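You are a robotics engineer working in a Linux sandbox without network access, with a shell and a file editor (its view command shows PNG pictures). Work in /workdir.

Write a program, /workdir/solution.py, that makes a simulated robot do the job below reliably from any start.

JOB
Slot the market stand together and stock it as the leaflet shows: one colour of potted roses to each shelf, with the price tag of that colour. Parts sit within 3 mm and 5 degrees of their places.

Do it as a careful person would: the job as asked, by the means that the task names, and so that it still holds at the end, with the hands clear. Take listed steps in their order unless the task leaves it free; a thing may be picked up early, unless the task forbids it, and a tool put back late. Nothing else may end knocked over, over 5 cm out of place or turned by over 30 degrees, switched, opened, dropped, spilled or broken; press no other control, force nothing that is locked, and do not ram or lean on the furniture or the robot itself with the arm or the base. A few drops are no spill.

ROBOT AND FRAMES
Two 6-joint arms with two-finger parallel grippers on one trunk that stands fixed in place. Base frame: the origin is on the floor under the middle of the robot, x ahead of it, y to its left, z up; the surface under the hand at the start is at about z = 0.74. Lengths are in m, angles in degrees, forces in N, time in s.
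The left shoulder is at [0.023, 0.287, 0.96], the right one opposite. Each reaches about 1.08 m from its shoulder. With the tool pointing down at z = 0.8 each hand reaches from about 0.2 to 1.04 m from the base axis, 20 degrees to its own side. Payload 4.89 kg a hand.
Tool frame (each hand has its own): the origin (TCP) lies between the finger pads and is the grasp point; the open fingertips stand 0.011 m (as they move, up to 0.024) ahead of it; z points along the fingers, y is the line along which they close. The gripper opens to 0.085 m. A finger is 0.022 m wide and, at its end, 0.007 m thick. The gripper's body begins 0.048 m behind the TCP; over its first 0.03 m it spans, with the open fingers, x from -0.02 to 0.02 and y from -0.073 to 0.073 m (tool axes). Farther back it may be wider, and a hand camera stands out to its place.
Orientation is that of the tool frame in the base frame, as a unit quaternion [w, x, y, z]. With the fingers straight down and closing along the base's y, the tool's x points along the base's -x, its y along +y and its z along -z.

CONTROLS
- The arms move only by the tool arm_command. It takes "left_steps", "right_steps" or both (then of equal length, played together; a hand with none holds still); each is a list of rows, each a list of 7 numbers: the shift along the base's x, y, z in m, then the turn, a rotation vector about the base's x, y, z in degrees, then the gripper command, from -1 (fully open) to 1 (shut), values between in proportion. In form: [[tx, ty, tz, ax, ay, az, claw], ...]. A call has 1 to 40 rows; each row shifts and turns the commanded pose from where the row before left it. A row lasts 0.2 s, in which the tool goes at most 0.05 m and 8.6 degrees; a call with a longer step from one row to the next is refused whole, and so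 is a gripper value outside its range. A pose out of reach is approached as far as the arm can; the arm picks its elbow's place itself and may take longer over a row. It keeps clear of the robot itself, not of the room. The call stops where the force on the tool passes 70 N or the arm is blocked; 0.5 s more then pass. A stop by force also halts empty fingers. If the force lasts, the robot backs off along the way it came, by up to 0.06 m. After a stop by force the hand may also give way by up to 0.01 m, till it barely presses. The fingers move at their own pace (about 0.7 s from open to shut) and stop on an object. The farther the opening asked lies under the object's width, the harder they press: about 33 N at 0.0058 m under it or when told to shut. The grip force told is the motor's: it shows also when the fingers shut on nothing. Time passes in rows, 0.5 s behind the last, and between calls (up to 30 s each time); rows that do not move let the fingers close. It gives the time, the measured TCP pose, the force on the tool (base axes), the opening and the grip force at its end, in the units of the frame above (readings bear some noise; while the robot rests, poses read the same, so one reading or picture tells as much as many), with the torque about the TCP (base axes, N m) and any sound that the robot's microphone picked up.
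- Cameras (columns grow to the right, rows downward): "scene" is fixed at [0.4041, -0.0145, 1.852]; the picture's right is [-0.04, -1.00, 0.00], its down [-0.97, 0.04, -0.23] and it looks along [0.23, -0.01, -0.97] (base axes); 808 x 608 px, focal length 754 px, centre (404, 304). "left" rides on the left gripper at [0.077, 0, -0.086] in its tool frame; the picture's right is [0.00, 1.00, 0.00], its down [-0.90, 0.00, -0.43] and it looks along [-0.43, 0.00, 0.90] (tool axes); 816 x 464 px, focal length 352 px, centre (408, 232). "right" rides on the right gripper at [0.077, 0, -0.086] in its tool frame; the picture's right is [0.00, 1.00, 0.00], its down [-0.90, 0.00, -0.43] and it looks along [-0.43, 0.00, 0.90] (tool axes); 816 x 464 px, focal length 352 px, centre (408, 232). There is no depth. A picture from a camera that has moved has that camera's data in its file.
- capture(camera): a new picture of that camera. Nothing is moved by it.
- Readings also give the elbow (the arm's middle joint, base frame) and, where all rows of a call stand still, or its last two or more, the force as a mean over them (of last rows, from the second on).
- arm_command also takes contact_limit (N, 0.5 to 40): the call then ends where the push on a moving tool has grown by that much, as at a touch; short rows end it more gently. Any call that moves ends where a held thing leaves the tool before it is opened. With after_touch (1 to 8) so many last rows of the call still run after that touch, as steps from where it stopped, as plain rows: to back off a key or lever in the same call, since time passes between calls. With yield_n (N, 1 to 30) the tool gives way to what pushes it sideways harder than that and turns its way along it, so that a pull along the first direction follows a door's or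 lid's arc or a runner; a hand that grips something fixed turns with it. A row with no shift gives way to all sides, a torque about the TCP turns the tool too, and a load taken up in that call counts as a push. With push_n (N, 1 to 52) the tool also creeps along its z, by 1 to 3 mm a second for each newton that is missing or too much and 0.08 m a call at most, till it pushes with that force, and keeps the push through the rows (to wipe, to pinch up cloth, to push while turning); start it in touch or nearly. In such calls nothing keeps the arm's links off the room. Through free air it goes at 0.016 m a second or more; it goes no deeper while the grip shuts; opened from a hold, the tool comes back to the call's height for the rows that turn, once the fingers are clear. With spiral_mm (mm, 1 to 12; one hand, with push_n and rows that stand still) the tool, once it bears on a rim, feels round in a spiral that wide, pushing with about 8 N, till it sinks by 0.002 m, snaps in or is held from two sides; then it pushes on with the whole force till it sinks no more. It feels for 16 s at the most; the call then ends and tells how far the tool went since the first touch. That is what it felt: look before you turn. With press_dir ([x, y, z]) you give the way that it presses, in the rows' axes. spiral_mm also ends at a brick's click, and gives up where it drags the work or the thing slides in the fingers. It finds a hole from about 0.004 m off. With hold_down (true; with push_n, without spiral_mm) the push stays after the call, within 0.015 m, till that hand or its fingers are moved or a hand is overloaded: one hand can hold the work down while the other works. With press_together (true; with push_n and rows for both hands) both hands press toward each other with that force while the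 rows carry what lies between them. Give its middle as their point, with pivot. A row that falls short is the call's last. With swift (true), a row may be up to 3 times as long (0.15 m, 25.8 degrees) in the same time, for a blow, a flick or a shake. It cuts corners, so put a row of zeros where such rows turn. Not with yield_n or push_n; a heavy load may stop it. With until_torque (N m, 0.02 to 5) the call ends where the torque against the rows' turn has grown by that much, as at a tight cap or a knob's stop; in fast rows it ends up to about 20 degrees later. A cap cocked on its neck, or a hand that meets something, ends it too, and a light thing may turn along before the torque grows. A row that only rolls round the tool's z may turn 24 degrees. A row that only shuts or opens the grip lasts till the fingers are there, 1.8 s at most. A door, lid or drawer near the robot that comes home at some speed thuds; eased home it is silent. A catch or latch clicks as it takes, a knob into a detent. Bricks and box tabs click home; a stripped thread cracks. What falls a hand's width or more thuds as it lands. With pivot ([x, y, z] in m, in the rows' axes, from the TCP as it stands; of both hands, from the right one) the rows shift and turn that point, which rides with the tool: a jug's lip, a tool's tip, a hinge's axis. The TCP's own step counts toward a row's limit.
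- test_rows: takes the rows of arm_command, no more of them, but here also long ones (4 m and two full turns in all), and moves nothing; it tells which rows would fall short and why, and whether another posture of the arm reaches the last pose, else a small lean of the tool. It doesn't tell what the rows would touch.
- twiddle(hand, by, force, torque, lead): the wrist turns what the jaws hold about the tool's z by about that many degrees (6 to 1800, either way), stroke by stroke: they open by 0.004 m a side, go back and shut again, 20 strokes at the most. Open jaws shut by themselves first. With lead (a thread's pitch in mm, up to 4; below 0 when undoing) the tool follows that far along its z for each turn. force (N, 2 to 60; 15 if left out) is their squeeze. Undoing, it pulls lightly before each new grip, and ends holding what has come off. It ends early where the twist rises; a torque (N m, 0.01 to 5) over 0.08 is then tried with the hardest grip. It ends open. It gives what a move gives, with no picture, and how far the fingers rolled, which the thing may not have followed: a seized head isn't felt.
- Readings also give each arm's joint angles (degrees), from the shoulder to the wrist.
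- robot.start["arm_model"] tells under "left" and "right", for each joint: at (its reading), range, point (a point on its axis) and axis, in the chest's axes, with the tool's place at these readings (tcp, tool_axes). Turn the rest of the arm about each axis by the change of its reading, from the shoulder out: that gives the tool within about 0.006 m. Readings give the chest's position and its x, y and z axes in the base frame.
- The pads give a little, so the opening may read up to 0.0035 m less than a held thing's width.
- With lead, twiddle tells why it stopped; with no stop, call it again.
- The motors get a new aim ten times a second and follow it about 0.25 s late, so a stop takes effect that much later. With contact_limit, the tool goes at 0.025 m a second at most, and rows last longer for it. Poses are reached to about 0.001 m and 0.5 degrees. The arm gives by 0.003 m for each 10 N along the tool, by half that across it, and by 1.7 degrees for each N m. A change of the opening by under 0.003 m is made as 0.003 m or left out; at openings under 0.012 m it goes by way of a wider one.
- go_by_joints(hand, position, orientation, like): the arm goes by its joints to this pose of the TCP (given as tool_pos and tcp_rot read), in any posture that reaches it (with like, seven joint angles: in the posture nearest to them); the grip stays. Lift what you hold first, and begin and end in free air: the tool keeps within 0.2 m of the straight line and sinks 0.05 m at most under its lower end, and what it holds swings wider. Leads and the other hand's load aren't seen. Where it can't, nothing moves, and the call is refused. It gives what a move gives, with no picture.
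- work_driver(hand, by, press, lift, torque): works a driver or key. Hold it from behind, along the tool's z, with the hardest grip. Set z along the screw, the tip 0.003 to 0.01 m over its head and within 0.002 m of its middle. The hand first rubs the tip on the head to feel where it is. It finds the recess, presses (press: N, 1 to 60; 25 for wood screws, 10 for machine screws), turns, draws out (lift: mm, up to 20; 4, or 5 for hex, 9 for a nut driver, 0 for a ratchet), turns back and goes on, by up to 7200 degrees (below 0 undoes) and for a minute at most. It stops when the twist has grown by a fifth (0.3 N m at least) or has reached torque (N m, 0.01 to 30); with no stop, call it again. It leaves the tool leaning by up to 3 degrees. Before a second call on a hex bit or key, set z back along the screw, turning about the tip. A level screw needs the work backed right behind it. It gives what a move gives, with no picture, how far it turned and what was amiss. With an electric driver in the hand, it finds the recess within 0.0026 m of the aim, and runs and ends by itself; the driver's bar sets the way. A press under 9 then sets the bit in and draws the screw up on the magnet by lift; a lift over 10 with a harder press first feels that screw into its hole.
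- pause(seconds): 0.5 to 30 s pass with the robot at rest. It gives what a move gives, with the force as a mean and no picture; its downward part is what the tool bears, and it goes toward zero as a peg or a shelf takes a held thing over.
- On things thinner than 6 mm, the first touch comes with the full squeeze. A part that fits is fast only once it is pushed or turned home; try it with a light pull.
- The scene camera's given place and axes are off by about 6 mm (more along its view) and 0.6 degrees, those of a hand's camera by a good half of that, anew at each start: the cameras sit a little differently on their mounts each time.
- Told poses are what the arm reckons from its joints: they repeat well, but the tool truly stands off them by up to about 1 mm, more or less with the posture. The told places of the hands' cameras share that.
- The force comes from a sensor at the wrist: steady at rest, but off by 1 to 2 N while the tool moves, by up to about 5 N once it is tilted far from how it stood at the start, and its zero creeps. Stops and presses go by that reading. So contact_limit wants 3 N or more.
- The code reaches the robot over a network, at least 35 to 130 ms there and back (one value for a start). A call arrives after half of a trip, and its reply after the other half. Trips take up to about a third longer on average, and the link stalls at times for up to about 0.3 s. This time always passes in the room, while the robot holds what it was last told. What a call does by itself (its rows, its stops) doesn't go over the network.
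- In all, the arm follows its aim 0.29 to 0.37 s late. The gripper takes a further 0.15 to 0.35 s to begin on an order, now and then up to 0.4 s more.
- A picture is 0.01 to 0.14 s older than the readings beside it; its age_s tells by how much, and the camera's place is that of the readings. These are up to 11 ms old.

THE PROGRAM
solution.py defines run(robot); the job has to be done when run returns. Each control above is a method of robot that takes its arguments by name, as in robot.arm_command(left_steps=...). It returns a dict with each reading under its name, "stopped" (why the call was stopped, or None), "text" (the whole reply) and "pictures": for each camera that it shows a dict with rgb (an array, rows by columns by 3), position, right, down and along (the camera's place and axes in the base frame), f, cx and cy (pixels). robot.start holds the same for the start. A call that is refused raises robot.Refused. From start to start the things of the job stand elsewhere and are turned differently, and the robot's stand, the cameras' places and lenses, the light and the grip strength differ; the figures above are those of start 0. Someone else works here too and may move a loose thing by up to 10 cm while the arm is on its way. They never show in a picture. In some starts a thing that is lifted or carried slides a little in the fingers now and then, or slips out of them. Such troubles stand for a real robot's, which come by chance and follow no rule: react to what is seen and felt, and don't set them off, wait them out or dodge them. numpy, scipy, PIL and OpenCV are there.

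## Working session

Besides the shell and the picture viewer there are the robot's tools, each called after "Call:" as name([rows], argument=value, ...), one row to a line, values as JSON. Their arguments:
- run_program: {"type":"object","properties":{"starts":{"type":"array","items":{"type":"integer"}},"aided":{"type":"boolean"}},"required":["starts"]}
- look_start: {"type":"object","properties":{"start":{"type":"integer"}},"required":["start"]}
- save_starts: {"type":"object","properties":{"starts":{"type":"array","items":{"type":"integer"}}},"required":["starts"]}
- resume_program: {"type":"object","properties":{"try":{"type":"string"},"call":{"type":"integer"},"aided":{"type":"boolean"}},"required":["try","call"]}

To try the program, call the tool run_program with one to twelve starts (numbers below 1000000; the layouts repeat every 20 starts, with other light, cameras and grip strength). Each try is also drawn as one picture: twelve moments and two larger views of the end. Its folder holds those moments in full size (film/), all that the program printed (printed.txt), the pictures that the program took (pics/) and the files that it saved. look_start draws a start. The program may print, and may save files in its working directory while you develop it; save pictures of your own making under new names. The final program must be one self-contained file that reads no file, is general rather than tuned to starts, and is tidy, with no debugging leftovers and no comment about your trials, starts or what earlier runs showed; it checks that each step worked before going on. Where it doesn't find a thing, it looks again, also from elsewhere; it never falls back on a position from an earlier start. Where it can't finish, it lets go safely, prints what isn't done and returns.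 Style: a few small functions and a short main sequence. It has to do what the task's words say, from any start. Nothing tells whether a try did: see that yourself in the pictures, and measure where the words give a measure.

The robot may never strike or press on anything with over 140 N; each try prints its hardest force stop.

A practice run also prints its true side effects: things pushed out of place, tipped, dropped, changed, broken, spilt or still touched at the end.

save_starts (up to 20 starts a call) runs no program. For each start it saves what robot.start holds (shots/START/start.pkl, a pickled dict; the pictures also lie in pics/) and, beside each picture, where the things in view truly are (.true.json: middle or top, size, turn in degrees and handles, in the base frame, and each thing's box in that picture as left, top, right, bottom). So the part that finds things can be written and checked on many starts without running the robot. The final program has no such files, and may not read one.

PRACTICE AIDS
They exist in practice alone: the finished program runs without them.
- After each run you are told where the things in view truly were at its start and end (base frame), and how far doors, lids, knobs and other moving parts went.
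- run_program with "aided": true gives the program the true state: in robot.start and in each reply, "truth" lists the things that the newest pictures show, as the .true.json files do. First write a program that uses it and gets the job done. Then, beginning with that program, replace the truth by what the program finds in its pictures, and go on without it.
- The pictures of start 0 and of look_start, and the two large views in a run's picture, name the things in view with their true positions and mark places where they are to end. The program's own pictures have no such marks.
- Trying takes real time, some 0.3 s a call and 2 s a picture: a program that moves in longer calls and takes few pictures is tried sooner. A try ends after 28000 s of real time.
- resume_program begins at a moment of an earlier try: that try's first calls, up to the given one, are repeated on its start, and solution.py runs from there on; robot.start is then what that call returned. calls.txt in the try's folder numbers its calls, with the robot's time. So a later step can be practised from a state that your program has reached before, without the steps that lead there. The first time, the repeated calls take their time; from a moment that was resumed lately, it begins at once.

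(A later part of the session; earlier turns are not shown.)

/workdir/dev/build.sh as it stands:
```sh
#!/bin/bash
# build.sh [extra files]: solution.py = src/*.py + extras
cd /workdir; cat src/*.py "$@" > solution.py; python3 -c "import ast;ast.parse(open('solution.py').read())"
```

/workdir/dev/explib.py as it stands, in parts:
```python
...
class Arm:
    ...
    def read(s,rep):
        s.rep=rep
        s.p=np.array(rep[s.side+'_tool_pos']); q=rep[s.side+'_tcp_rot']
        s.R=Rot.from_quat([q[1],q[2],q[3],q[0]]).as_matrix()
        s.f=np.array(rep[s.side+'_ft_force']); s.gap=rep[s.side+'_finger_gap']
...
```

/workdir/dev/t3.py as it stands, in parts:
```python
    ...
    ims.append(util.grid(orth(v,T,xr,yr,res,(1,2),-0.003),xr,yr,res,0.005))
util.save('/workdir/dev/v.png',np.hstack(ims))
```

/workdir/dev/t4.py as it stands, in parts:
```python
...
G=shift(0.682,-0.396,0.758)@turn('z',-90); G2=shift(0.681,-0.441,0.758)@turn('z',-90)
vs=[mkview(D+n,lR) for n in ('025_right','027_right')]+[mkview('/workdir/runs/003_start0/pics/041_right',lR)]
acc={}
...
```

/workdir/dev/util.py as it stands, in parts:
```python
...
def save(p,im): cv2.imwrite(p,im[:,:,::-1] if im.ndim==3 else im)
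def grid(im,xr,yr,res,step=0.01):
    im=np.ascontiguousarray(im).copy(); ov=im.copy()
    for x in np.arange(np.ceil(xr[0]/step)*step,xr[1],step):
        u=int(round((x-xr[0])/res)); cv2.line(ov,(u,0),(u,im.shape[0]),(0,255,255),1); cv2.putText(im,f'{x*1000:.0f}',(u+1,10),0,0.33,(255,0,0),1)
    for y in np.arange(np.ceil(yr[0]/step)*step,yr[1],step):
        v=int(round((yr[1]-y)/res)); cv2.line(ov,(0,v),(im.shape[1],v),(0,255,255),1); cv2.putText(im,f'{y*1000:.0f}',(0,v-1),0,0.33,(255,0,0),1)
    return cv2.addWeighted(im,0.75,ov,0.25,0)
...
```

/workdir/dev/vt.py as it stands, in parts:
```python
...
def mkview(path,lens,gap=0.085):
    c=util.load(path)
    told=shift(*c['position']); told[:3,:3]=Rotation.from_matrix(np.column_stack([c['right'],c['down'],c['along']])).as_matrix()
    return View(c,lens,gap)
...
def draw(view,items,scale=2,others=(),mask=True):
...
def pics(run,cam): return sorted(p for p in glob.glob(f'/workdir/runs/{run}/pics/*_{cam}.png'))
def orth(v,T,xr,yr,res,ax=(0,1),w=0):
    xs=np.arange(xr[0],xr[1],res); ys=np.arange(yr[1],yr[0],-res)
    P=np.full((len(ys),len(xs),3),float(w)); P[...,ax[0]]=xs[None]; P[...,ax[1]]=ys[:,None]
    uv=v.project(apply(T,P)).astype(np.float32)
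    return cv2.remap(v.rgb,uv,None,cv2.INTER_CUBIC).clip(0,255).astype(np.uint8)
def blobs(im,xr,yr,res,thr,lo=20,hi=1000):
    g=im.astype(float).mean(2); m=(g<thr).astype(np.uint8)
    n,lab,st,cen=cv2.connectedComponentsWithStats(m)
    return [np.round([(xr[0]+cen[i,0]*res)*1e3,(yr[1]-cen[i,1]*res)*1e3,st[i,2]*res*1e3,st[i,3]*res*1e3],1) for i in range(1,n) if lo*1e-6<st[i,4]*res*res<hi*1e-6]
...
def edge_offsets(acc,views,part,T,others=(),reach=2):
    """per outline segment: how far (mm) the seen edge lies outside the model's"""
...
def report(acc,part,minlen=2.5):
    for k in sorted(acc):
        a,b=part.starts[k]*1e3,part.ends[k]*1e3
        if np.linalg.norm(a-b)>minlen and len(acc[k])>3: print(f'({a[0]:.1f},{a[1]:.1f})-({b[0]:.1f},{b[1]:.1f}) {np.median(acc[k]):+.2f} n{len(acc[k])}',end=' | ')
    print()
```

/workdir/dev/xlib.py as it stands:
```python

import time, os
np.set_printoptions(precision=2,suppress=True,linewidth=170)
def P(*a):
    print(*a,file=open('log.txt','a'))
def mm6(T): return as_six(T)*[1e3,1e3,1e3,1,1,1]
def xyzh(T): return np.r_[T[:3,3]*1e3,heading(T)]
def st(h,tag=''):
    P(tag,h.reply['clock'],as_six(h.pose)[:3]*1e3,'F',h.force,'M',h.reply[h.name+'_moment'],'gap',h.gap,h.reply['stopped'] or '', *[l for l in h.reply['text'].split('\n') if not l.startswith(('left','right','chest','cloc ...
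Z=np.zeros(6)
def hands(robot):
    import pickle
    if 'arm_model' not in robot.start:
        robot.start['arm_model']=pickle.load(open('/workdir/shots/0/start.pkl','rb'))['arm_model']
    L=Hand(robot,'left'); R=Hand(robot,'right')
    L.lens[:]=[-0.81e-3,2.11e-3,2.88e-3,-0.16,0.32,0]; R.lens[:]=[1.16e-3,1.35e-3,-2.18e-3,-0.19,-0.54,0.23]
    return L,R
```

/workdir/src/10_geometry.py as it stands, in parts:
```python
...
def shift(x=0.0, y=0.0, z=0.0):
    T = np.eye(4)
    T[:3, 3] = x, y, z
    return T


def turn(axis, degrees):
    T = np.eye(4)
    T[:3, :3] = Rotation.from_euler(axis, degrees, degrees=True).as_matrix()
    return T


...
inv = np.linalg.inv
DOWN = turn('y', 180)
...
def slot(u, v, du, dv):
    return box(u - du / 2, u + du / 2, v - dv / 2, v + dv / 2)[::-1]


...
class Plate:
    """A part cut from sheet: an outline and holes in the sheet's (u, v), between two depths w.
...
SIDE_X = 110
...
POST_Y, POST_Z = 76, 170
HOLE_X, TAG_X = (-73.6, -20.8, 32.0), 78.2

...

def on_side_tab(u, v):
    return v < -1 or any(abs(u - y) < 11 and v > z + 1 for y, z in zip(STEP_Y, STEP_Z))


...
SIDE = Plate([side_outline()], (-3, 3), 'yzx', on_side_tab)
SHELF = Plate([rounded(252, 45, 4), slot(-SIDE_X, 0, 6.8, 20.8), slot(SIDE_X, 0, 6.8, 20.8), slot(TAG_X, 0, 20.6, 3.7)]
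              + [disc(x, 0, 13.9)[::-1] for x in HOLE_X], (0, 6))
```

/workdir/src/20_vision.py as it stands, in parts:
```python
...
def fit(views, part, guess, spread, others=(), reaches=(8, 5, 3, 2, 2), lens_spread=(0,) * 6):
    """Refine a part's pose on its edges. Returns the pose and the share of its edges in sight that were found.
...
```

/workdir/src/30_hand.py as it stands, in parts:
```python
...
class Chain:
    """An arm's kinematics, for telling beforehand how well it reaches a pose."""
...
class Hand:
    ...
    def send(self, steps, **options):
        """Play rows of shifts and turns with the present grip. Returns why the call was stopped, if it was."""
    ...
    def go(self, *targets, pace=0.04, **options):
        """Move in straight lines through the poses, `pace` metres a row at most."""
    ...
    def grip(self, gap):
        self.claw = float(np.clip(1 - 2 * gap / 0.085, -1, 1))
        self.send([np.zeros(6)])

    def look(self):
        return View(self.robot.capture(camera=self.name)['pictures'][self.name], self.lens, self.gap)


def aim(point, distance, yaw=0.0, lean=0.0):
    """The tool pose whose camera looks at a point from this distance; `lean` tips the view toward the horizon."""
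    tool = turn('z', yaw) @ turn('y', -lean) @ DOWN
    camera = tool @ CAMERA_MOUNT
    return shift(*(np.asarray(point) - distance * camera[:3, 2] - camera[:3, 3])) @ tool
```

```bash
cd /workdir/dev
cat > t5.py <<'E'
from vt import *
D='/workdir/runs/003_start0/pics/'
lL=np.array([-0.81e-3,2.11e-3,2.88e-3,-0.16,0.32,0]); lR=np.array([1.16e-3,1.35e-3,-2.18e-3,-0.19,-0.54,0.23])
vs=[mkview(D+n+'_left',lL) for n in('022','025','027')]
acc={}
for x,y in((.658,.406),(.664,.334),(.670,.261)):
    G=shift(x,y,0.770)@turn('z',5)
    T,q=fit(vs,SHELF,G,(5,5,3,0,0,2)); print(mm6(inv(G)@T),q); edge_offsets(acc,vs,SHELF,T,reach=3)
    for v in vs[:2]:
        xr=(-.125,.125); yr=(-.02,.02); print('  ',*[b for b in blobs(orth(v,T,xr,yr,0.0001,w=0.006),xr,yr,0.0001,120,40,700)])
report(acc,SHELF,3.2)
# sign plane search
v1,v2=vs[2],mkview(D+'029_left',lL)
xr=(-.135,.135); yr=(-.005,.06); res=0.0002
ims=[]
for d in (0.0625,):
    S=T@shift(0,-d,-0.012)
    ims+=[util.grid(orth(v1,S,xr,yr,res,(0,2),0.003),xr,yr,res),util.grid(orth(v2,S,xr,yr,res,(0,2),-0.003),xr,yr,res)]
v=mkview(D+'037_right',lR); xr=(-.027,.027); yr=(-.005,.035); res=0.00012
a=util.grid(orth(v,shift(.786,-.288,.758)@turn('z',-90),xr,yr,res,(0,2),-0.0015),xr,yr,res,0.005)
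v=mkview('/workdir/runs/006_start0/pics/054_left',lL); xr=(-.027,.027); yr=(-.005,.055); res=0.00018
b=util.grid(orth(v,shift(.637,-.22,.758),xr,yr,res,(0,2)),xr,yr,res,0.005)
v=mkview(D+'045_right',lR)
c=util.grid(orth(v,shift(.54,-.273,.758)@turn('z',90),xr,yr,res,(0,2)),xr,yr,res,0.005)
row=np.hstack([a[:333],b[:333],c[:333]]); row=np.pad(row,((0,0),(0,ims[0].shape[1]-row.shape[1]),(0,0)))
util.save('/workdir/dev/v.png',np.vstack(ims+[row]))
E
python3 t5.py
```

```text
[-1.02  0.9  -0.05  0.    0.   -0.29] 0.7661169415292354
   [73.5 15.6 67.  11.4] [-21.    0.1  27.4  27.5] [32.   0.1 27.7 27.3] [-73.    0.2  27.4  27.4] [-109.8   -0.     6.7   20.7] [110.   -0.    6.9  20.7] [78.1  0.1 20.6  3.7]
   [-73.6  -0.1  27.6  27.5] [-20.9   0.   27.6  27.6] [32.1 -0.  27.6 27.7] [-109.9    0.     6.8   20.7] [110.    0.    7.   20.9] [78.   0.  20.8  3.7]
[-1.08  0.25 -0.13  0.    0.   -0.29] 0.8217687074829932
   [-73.   -0.1  27.4  27.4] [32.  -0.  27.7 27.6] [-21.   -0.   27.4  27.5] [110.    0.    7.   20.8] [-109.8   -0.     6.7   20.5] [78.1 -0.  20.6  3.8]
   [32.  -0.  27.8 27.8] [-73.6  -0.3  27.5  27.6] [-20.9  -0.1  27.5  27.4] [-109.9   -0.1    6.8   20.8] [110.1  -0.1   6.8  20.7] [78.1 -0.1 20.3  3.5]
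[-1.2   0.53 -0.38  0.    0.   -0.28] 0.7831325301204819
   [32.1  0.  27.9 27.9] [-73.6  -0.1  27.6  27.6] [-20.8  -0.   27.7  27.7] [-109.8    0.     6.8   20.7] [110.2  -0.    7.   20.8] [78.1 -0.  20.6  3.7]
   [-73.8  -0.3  27.7  27.6] [-20.8  -0.3  27.7  27.8] [32.2 -0.3 27.9 27.9]
(122.0,22.5)-(-122.0,22.5) +0.02 n234 | (-126.0,18.5)-(-126.0,-18.5) -0.09 n69 | (-122.0,-22.5)-(122.0,-22.5) +0.03 n237 | (126.0,-18.5)-(126.0,18.5) +0.07 n73 | (-113.4,10.4)-(-106.6,10.4) +0.14 n14 | (-106.6,10.4)-(-106.6,-10.4) +0.05 n48 | (-106.6,-10.4)-(-113.4,-10.4) +0.15 n17 | (-113.4,-10.4)-(-113.4,10.4) +0.29 n71 | (106.6,10.4)-(113.4,10.4) +0.22 n12 | (113.4,10.4)-(113.4,-10.4) +0.17 n50 | (113.4,-10.4)-(106.6,-10.4) +0.15 n16 | (106.6,-10.4)-(106.6,10.4) +0.16 n48 | (67.9,1.9)-(88.5,1.9) +0.29 n49 | (88.5,1.9)-(88.5,-1.9) +0.40 n8 | (88.5,-1.9)-(67.9,-1.9) +0.27 n68 | (67.9,-1.9)-(67.9,1.9) +0.06 n7 | 
```

View /workdir/dev/v.png

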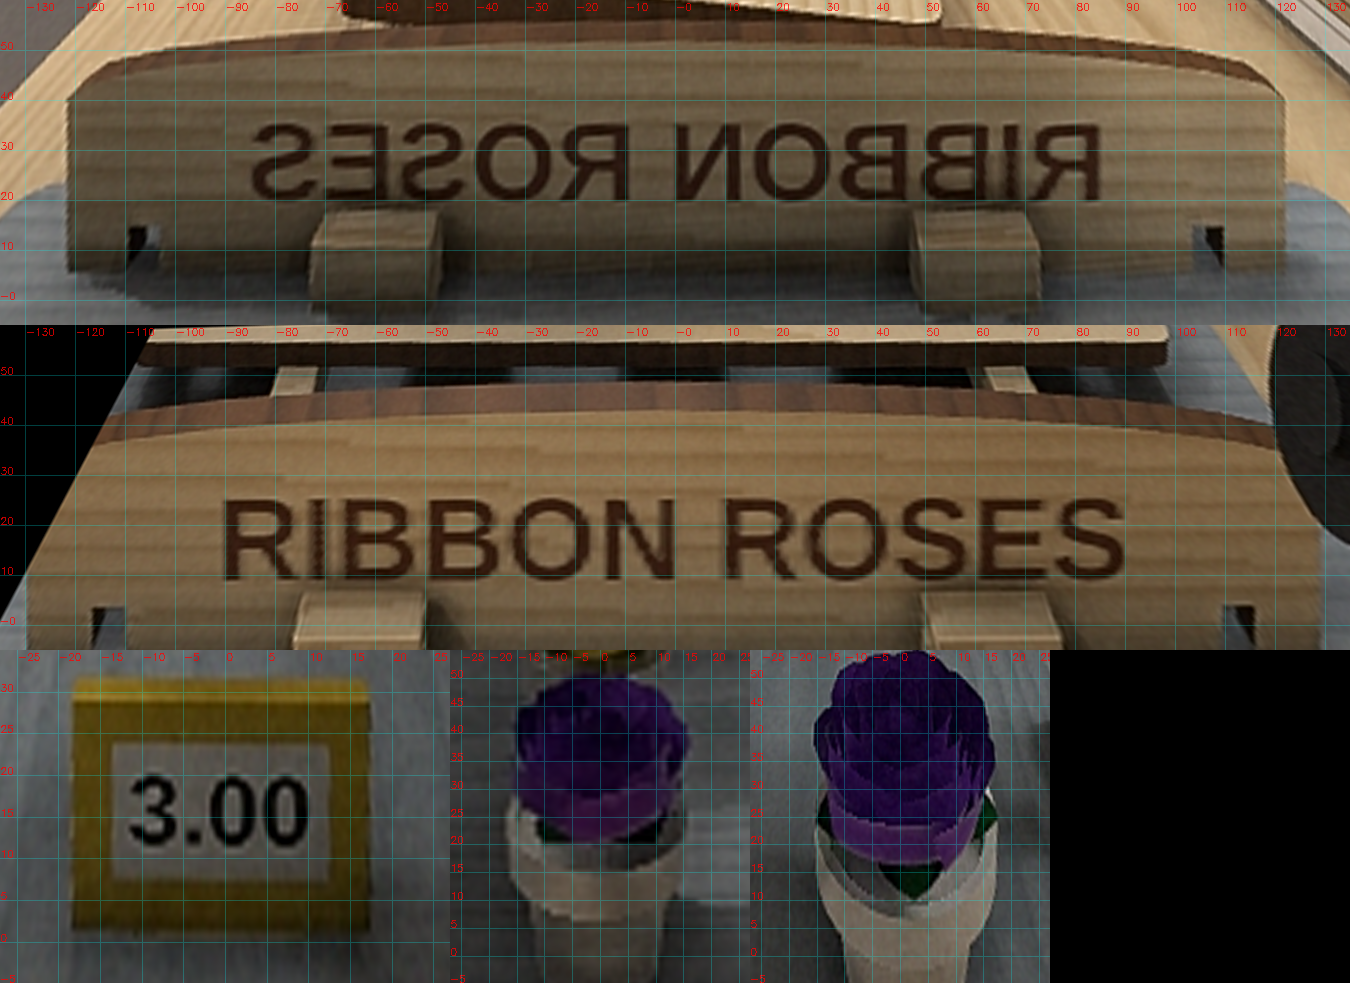

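```bash
cd /workdir; python3 - <<'E'
p='src/10_geometry.py'; s=open(p).read()
s=s.replace("HOLE_X, TAG_X = (-73.6, -20.8, 32.0), 78.2","HOLE_X, TAG_X = (-74, -21, 32), 78")
s=s.replace("slot(-SIDE_X, 0, 6.8, 20.8), slot(SIDE_X, 0, 6.8, 20.8), slot(TAG_X, 0, 20.6, 3.7)]","slot(-SIDE_X, 0, 6.5, 20.5), slot(SIDE_X, 0, 6.5, 20.5), slot(TAG_X, 0, 20.3, 3.3)]")
s=s.replace("def on_side_tab",'''def sign_top(x):
    return 34 + 12 * np.sqrt(1 - (x / 126) ** 2)


def sign_outline():
    ring = [(-126, 0)]
    for x in (-SIDE_X, SIDE_X):
        ring += [(x - 3.2, 0), (x - 3.2, 10), (x + 3.2, 10), (x + 3.2, 0)]
    return ring + [(126, 0)] + [(x, sign_top(x)) for x in np.linspace(126, -126, 29)]


def on_side_tab''')
s+='''SIGN = Plate([sign_outline()], (-3, 3), 'xzy')
TAG = Plate([[(-18, 0), (-10, 0), (-10, -9), (10, -9), (10, 0), (18, 0), (18, 28), (-18, 28)]], (-1.5, 1.5), 'xzy',
            lambda u, v: True, pitch=1.5)
'''
open(p,'w').write(s)
E
cd dev; cat > t6.py <<'E'
from vt import *
D='/workdir/runs/003_start0/pics/'
lL=np.array([-0.81e-3,2.11e-3,2.88e-3,-0.16,0.32,0])
vs=[mkview(D+n+'_left',lL) for n in('022','025','027','029')]
T,q=fit(vs[:3],SHELF,shift(.670,.261,.770)@turn('z',5),(5,5,3,0,0,2))
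G=T@shift(0,-0.057,-0.012)
S,q=fit(vs,SIGN,G,(5,5,0.1,0,0,2),[(SHELF,T)]); print(mm6(inv(T)@S),q)
acc={}; edge_offsets(acc,vs,SIGN,S,reach=4); report(acc,SIGN)
util.save('/workdir/dev/v.png',np.vstack([draw(vs[2],[(SIGN,S)],2)[340:560,400:1330],np.rot90(draw(vs[3],[(SIGN,S)],2)[:,1340:1600])[:,:930].repeat(1,0).take(np.arange(930).clip(0,927),1)]))
E
python3 t6.py
```

```text
[  0.74 -56.26 -11.86   0.     0.     0.13] 0.2772397094430993
(-113.2,0.0)-(-113.2,10.0) +1.21 n4 | (-113.2,10.0)-(-106.8,10.0) +1.16 n8 | (-106.8,10.0)-(-106.8,0.0) +0.26 n7 | (-106.8,0.0)-(106.8,0.0) -0.83 n92 | (106.8,10.0)-(113.2,10.0) -1.99 n4 | (108.0,40.2)-(99.0,41.4) +0.51 n5 | (99.0,41.4)-(90.0,42.4) -0.45 n6 | (90.0,42.4)-(81.0,43.2) -1.24 n4 | (81.0,43.2)-(72.0,43.8) -0.02 n11 | (72.0,43.8)-(63.0,44.4) +1.67 n12 | (63.0,44.4)-(54.0,44.8) +2.13 n9 | (54.0,44.8)-(45.0,45.2) +1.69 n8 | (45.0,45.2)-(36.0,45.5) +0.86 n6 | (36.0,45.5)-(27.0,45.7) +1.10 n15 | (27.0,45.7)-(18.0,45.9) +1.09 n17 | (18.0,45.9)-(9.0,46.0) +0.96 n17 | (9.0,46.0)-(0.0,46.0) +0.61 n18 | (0.0,46.0)-(-9.0,46.0) +0.72 n13 | (-9.0,46.0)-(-18.0,45.9) +0.55 n15 | (-18.0,45.9)-(-27.0,45.7) +0.69 n17 | (-27.0,45.7)-(-36.0,45.5) +0.34 n18 | (-36.0,45.5)-(-45.0,45.2) -0.30 n15 | (-45.0,45.2)-(-54.0,44.8) +0.51 n16 | (-54.0,44.8)-(-63.0,44.4) +1.24 n17 | (-63.0,44.4)-(-72.0,43.8) +0.84 n16 | (-72.0,43.8)-(-81.0,43.2) +0.30 n15 | (-81.0,43.2)-(-90.0,42.4) +0.99 n13 | (-90.0,42.4)-(-99.0,41.4) +1.82 n10 | (-99.0,41.4)-(-108.0,40.2) +0.13 n8 | (-108.0,40.2)-(-117.0,38.5) +0.22 n4 | (-117.0,38.5)-(-126.0,34.0) +1.05 n8 | 
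```

View /workdir/dev/v.png

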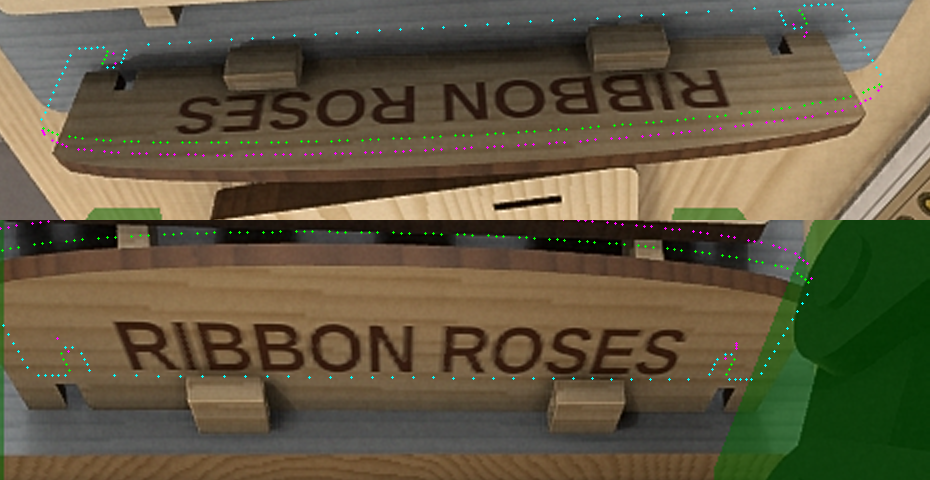

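```bash
cd /workdir/dev; sed -i 's/-0.057/-0.068/' t6.py; python3 t6.py
```

```text
[ -0.42 -68.71 -11.13   0.     0.     0.  ] 0.49110320284697506
(-126.0,0.0)-(-113.2,0.0) +1.57 n20 | (-113.2,0.0)-(-113.2,10.0) -0.21 n20 | (-113.2,10.0)-(-106.8,10.0) +1.61 n8 | (-106.8,10.0)-(-106.8,0.0) +0.07 n16 | (-106.8,0.0)-(106.8,0.0) +0.10 n97 | (106.8,0.0)-(106.8,10.0) -0.17 n8 | (106.8,10.0)-(113.2,10.0) +0.87 n4 | (113.2,10.0)-(113.2,0.0) -0.89 n8 | (113.2,0.0)-(126.0,0.0) +1.96 n5 | (126.0,0.0)-(126.0,34.0) +0.86 n11 | (126.0,34.0)-(117.0,38.5) +1.13 n8 | (117.0,38.5)-(108.0,40.2) +0.53 n8 | (108.0,40.2)-(99.0,41.4) +0.52 n11 | (99.0,41.4)-(90.0,42.4) +0.40 n9 | (90.0,42.4)-(81.0,43.2) +0.83 n15 | (81.0,43.2)-(72.0,43.8) +0.76 n15 | (72.0,43.8)-(63.0,44.4) +0.85 n18 | (63.0,44.4)-(54.0,44.8) +0.91 n14 | (54.0,44.8)-(45.0,45.2) +1.05 n17 | (45.0,45.2)-(36.0,45.5) +0.80 n21 | (36.0,45.5)-(27.0,45.7) +0.60 n18 | (27.0,45.7)-(18.0,45.9) +0.50 n17 | (18.0,45.9)-(9.0,46.0) +0.16 n16 | (9.0,46.0)-(0.0,46.0) +0.36 n15 | (0.0,46.0)-(-9.0,46.0) +0.40 n15 | (-9.0,46.0)-(-18.0,45.9) +0.56 n15 | (-18.0,45.9)-(-27.0,45.7) +0.36 n15 | (-27.0,45.7)-(-36.0,45.5) +0.66 n15 | (-36.0,45.5)-(-45.0,45.2) +0.47 n16 | (-45.0,45.2)-(-54.0,44.8) +0.39 n16 | (-54.0,44.8)-(-63.0,44.4) +0.21 n16 | (-63.0,44.4)-(-72.0,43.8) +0.45 n21 | (-72.0,43.8)-(-81.0,43.2) +0.60 n24 | (-81.0,43.2)-(-90.0,42.4) +0.59 n16 | (-90.0,42.4)-(-99.0,41.4) +0.45 n21 | (-99.0,41.4)-(-108.0,40.2) +0.46 n19 | (-108.0,40.2)-(-117.0,38.5) +0.45 n19 | (-117.0,38.5)-(-126.0,34.0) +0.76 n16 | (-126.0,34.0)-(-126.0,0.0) +0.17 n25 | 
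```

View /workdir/dev/v.png

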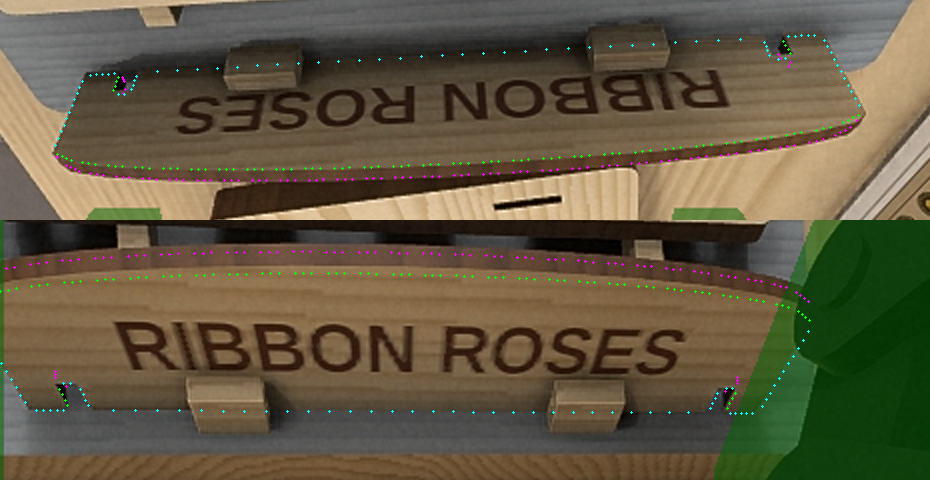

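```bash
cd /workdir; sed -i 's/return 34 + 12 \* np.sqrt/return 36 + 12 * np.sqrt/' src/10_geometry.py
cat > dev/x3.py <<'E'
def run(robot):
    L,R=hands(robot)
    R.go(shift(0.56,-0.28,1.05)@DOWN)
    R.grip(0.046)
    g=shift(0.569,-0.22,0.758+0.043)@turn('z',0)@DOWN
    R.go(shift(z=0.06)@g); R.send([Z,Z]); R.look(); R.go(g,pace=0.02); R.grip(0.029); st(R,'grip'); R.look()
    R.go(shift(z=0.15)@g, shift(0.6,-0.1,1.0)@turn('z',-90)@DOWN); R.send([Z,Z]); R.look(); st(R)
    R.go(shift(0.6,-0.1,1.0)@turn('z',90)@DOWN); R.send([Z,Z]); v=R.look(); P(v.tool.tolist())
    L.go(aim((0.6,-0.1,1.02),0.22,-90,64)); L.send([Z,Z]); L.look(); st(L)
    L.go(aim((0.6,-0.1,0.975),0.17,-90,64)); L.send([Z,Z]); L.look(); st(L)
    L.go(aim((0.6,-0.1,1.05),0.27,-90,64))
    R.go(shift(0.6,-0.1,1.0)@DOWN); R.send([Z,Z]); v=R.look(); P(v.tool.tolist())
    L.look()
E
dev/build.sh dev/xlib.py dev/x3.py
```

```text
(no output)
```

Call:
run_program(starts=[0], aided=true)

```text
start 0: the program ran to its end; ended at 33 s after 25 calls; force stops 0; side effects: ds yellow1 is still touched; picture: runs/008_start0/film.png
truly, at the start (base frame, m): stand foot middle [0.692, -0.016, 0.749], turned -77.0 degrees; stepped side middle [0.682, -0.396, 0.837], turned -90.0 degrees; stepped side middle [0.681, -0.441, 0.837], turned -90.0 degrees; stand shelf middle [0.658, 0.406, 0.773], turned 5.0 degrees; potted rose middle [0.637, -0.282, 0.782], turned -90.0 degrees; potted rose middle [0.569, -0.22, 0.782], turned -90.0 degrees; potted rose middle [0.695, -0.359, 0.782], turned -25.0 degrees; price tag middle [0.786, -0.288, 0.767], turned -90.0 degrees; stand shelf middle [0.664, 0.334, 0.773], turned 5.0 degrees; potted rose middle [0.569, -0.344, 0.782], turned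 -90.0 degrees; potted rose middle [0.823, -0.432, 0.782], turned -74.0 degrees; potted rose middle [0.705, -0.283, 0.782], turned -90.0 degrees; price tag middle [0.786, -0.35, 0.767], turned -90.0 degrees; stand shelf middle [0.67, 0.261, 0.773], turned 5.0 degrees; potted rose middle [0.637, -0.22, 0.782], turned -90.0 degrees; potted rose middle [0.54, -0.273, 0.782], turned 35.0 degrees
truly, at the end (base frame, m): stand foot middle [0.692, -0.016, 0.749], turned -77.0 degrees; stepped side middle [0.682, -0.396, 0.837], turned -90.0 degrees; stepped side middle [0.681, -0.441, 0.837], turned -90.0 degrees; stand shelf middle [0.658, 0.406, 0.773], turned 5.0 degrees; potted rose middle [0.637, -0.282, 0.782], turned -90.0 degrees; potted rose middle [0.6, -0.1, 0.98], turned -90.0 degrees; potted rose middle [0.695, -0.359, 0.782], turned -25.0 degrees; price tag middle [0.786, -0.288, 0.767], turned -90.0 degrees; stand shelf middle [0.664, 0.334, 0.773], turned 5.0 degrees; potted rose middle [0.569, -0.344, 0.782], turned -90.0 degrees; potted rose middle [0.823, -0.432, 0.782], turned -74.0 degrees; potted rose middle [0.705, -0.283, 0.782], turned -90.0 degrees; price tag middle [0.786, -0.35, 0.767], turned -90.0 degrees; stand shelf middle [0.67, 0.261, 0.773], turned 5.0 degrees; potted rose middle [0.637, -0.22, 0.782], turned -90.0 degrees; potted rose middle [0.54, -0.273, 0.782], turned 35.0 degrees
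```

```bash
cd /workdir/runs; d=$(ls -d 0* | tail -1); echo $d; cat $d/log.txt | cut -c1-200; cd ../dev; cat > t7.py <<'E'
from vt import *
d=sorted(glob.glob('/workdir/runs/008*'))[-1].split('/')[-1]
lL=np.array([-0.81e-3,2.11e-3,2.88e-3,-0.16,0.32,0]); lR=np.array([1.16e-3,1.35e-3,-2.18e-3,-0.19,-0.54,0.23])
Ls=[mkview(p,lL) for p in pics(d,'left')[1:]]; Rs=[mkview(p,lR) for p in pics(d,'right')[1:]]
xr=(-.08,.08); yr=(-.05,.13); res=0.00025
T=Rs[-2].tool@turn('y',180)
a=util.grid(orth(Ls[0],T,xr,yr,res,(1,2),0.008),xr,yr,res)
xr=(-.03,.03); yr=(-.05,.022); res=0.0001
b=util.grid(orth(Ls[1],T,xr,yr,res,(1,2)),xr,yr,res,0.005)
T=Rs[-1].tool@turn('y',180); xr=(-.14,.06); yr=(-.05,.202); res=0.00035
c=util.grid(orth(Ls[2],T,xr,yr,res,(0,2),0.0),xr,yr,res,0.02)
g=lambda im:(255*(im[:720]/255.)**0.6).astype(np.uint8)
util.save('/workdir/dev/v.png',np.hstack([g(a),g(b),g(c)]))
E
python3 t7.py
```

```text
008_start0
grip 8.4 [ 569.4 -220.5  801.6] F [-0.2 -0.5  0.2] M [0.04, -0.03, 0.02] gap 0.0318 
 13.5 [ 599.9  -99.8 1000. ] F [-0.1 -0.3 -0.3] M [0.04, -0.01, -0.01] gap 0.0318 
[[-0.0022745886187894265, -0.9999967122792318, 0.0011839245508536178, 0.5996769608350202], [-0.9999617004113587, 0.0022845115100627138, 0.008448592639257459, -0.09937637010134925], [-0.008451269551907
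 25.1 [ 600.5    9.  1052.8] F [ 4.8  0.5 -2.2] M [-0.35, 0.26, -0.52] gap 0.0851 
 27.3 [ 599.7  -41.1 1008.6] F [ 4.8  0.  -2.1] M [-0.28, 0.25, -0.5] gap 0.0851 
[[-0.9999964893209824, -0.002399486830367341, -0.0011241924483041757, 0.6000030491271615], [-0.0024030575416260098, 0.9999920381718777, 0.003185734971007442, -0.09964099136178815], [0.0011165393685692
```

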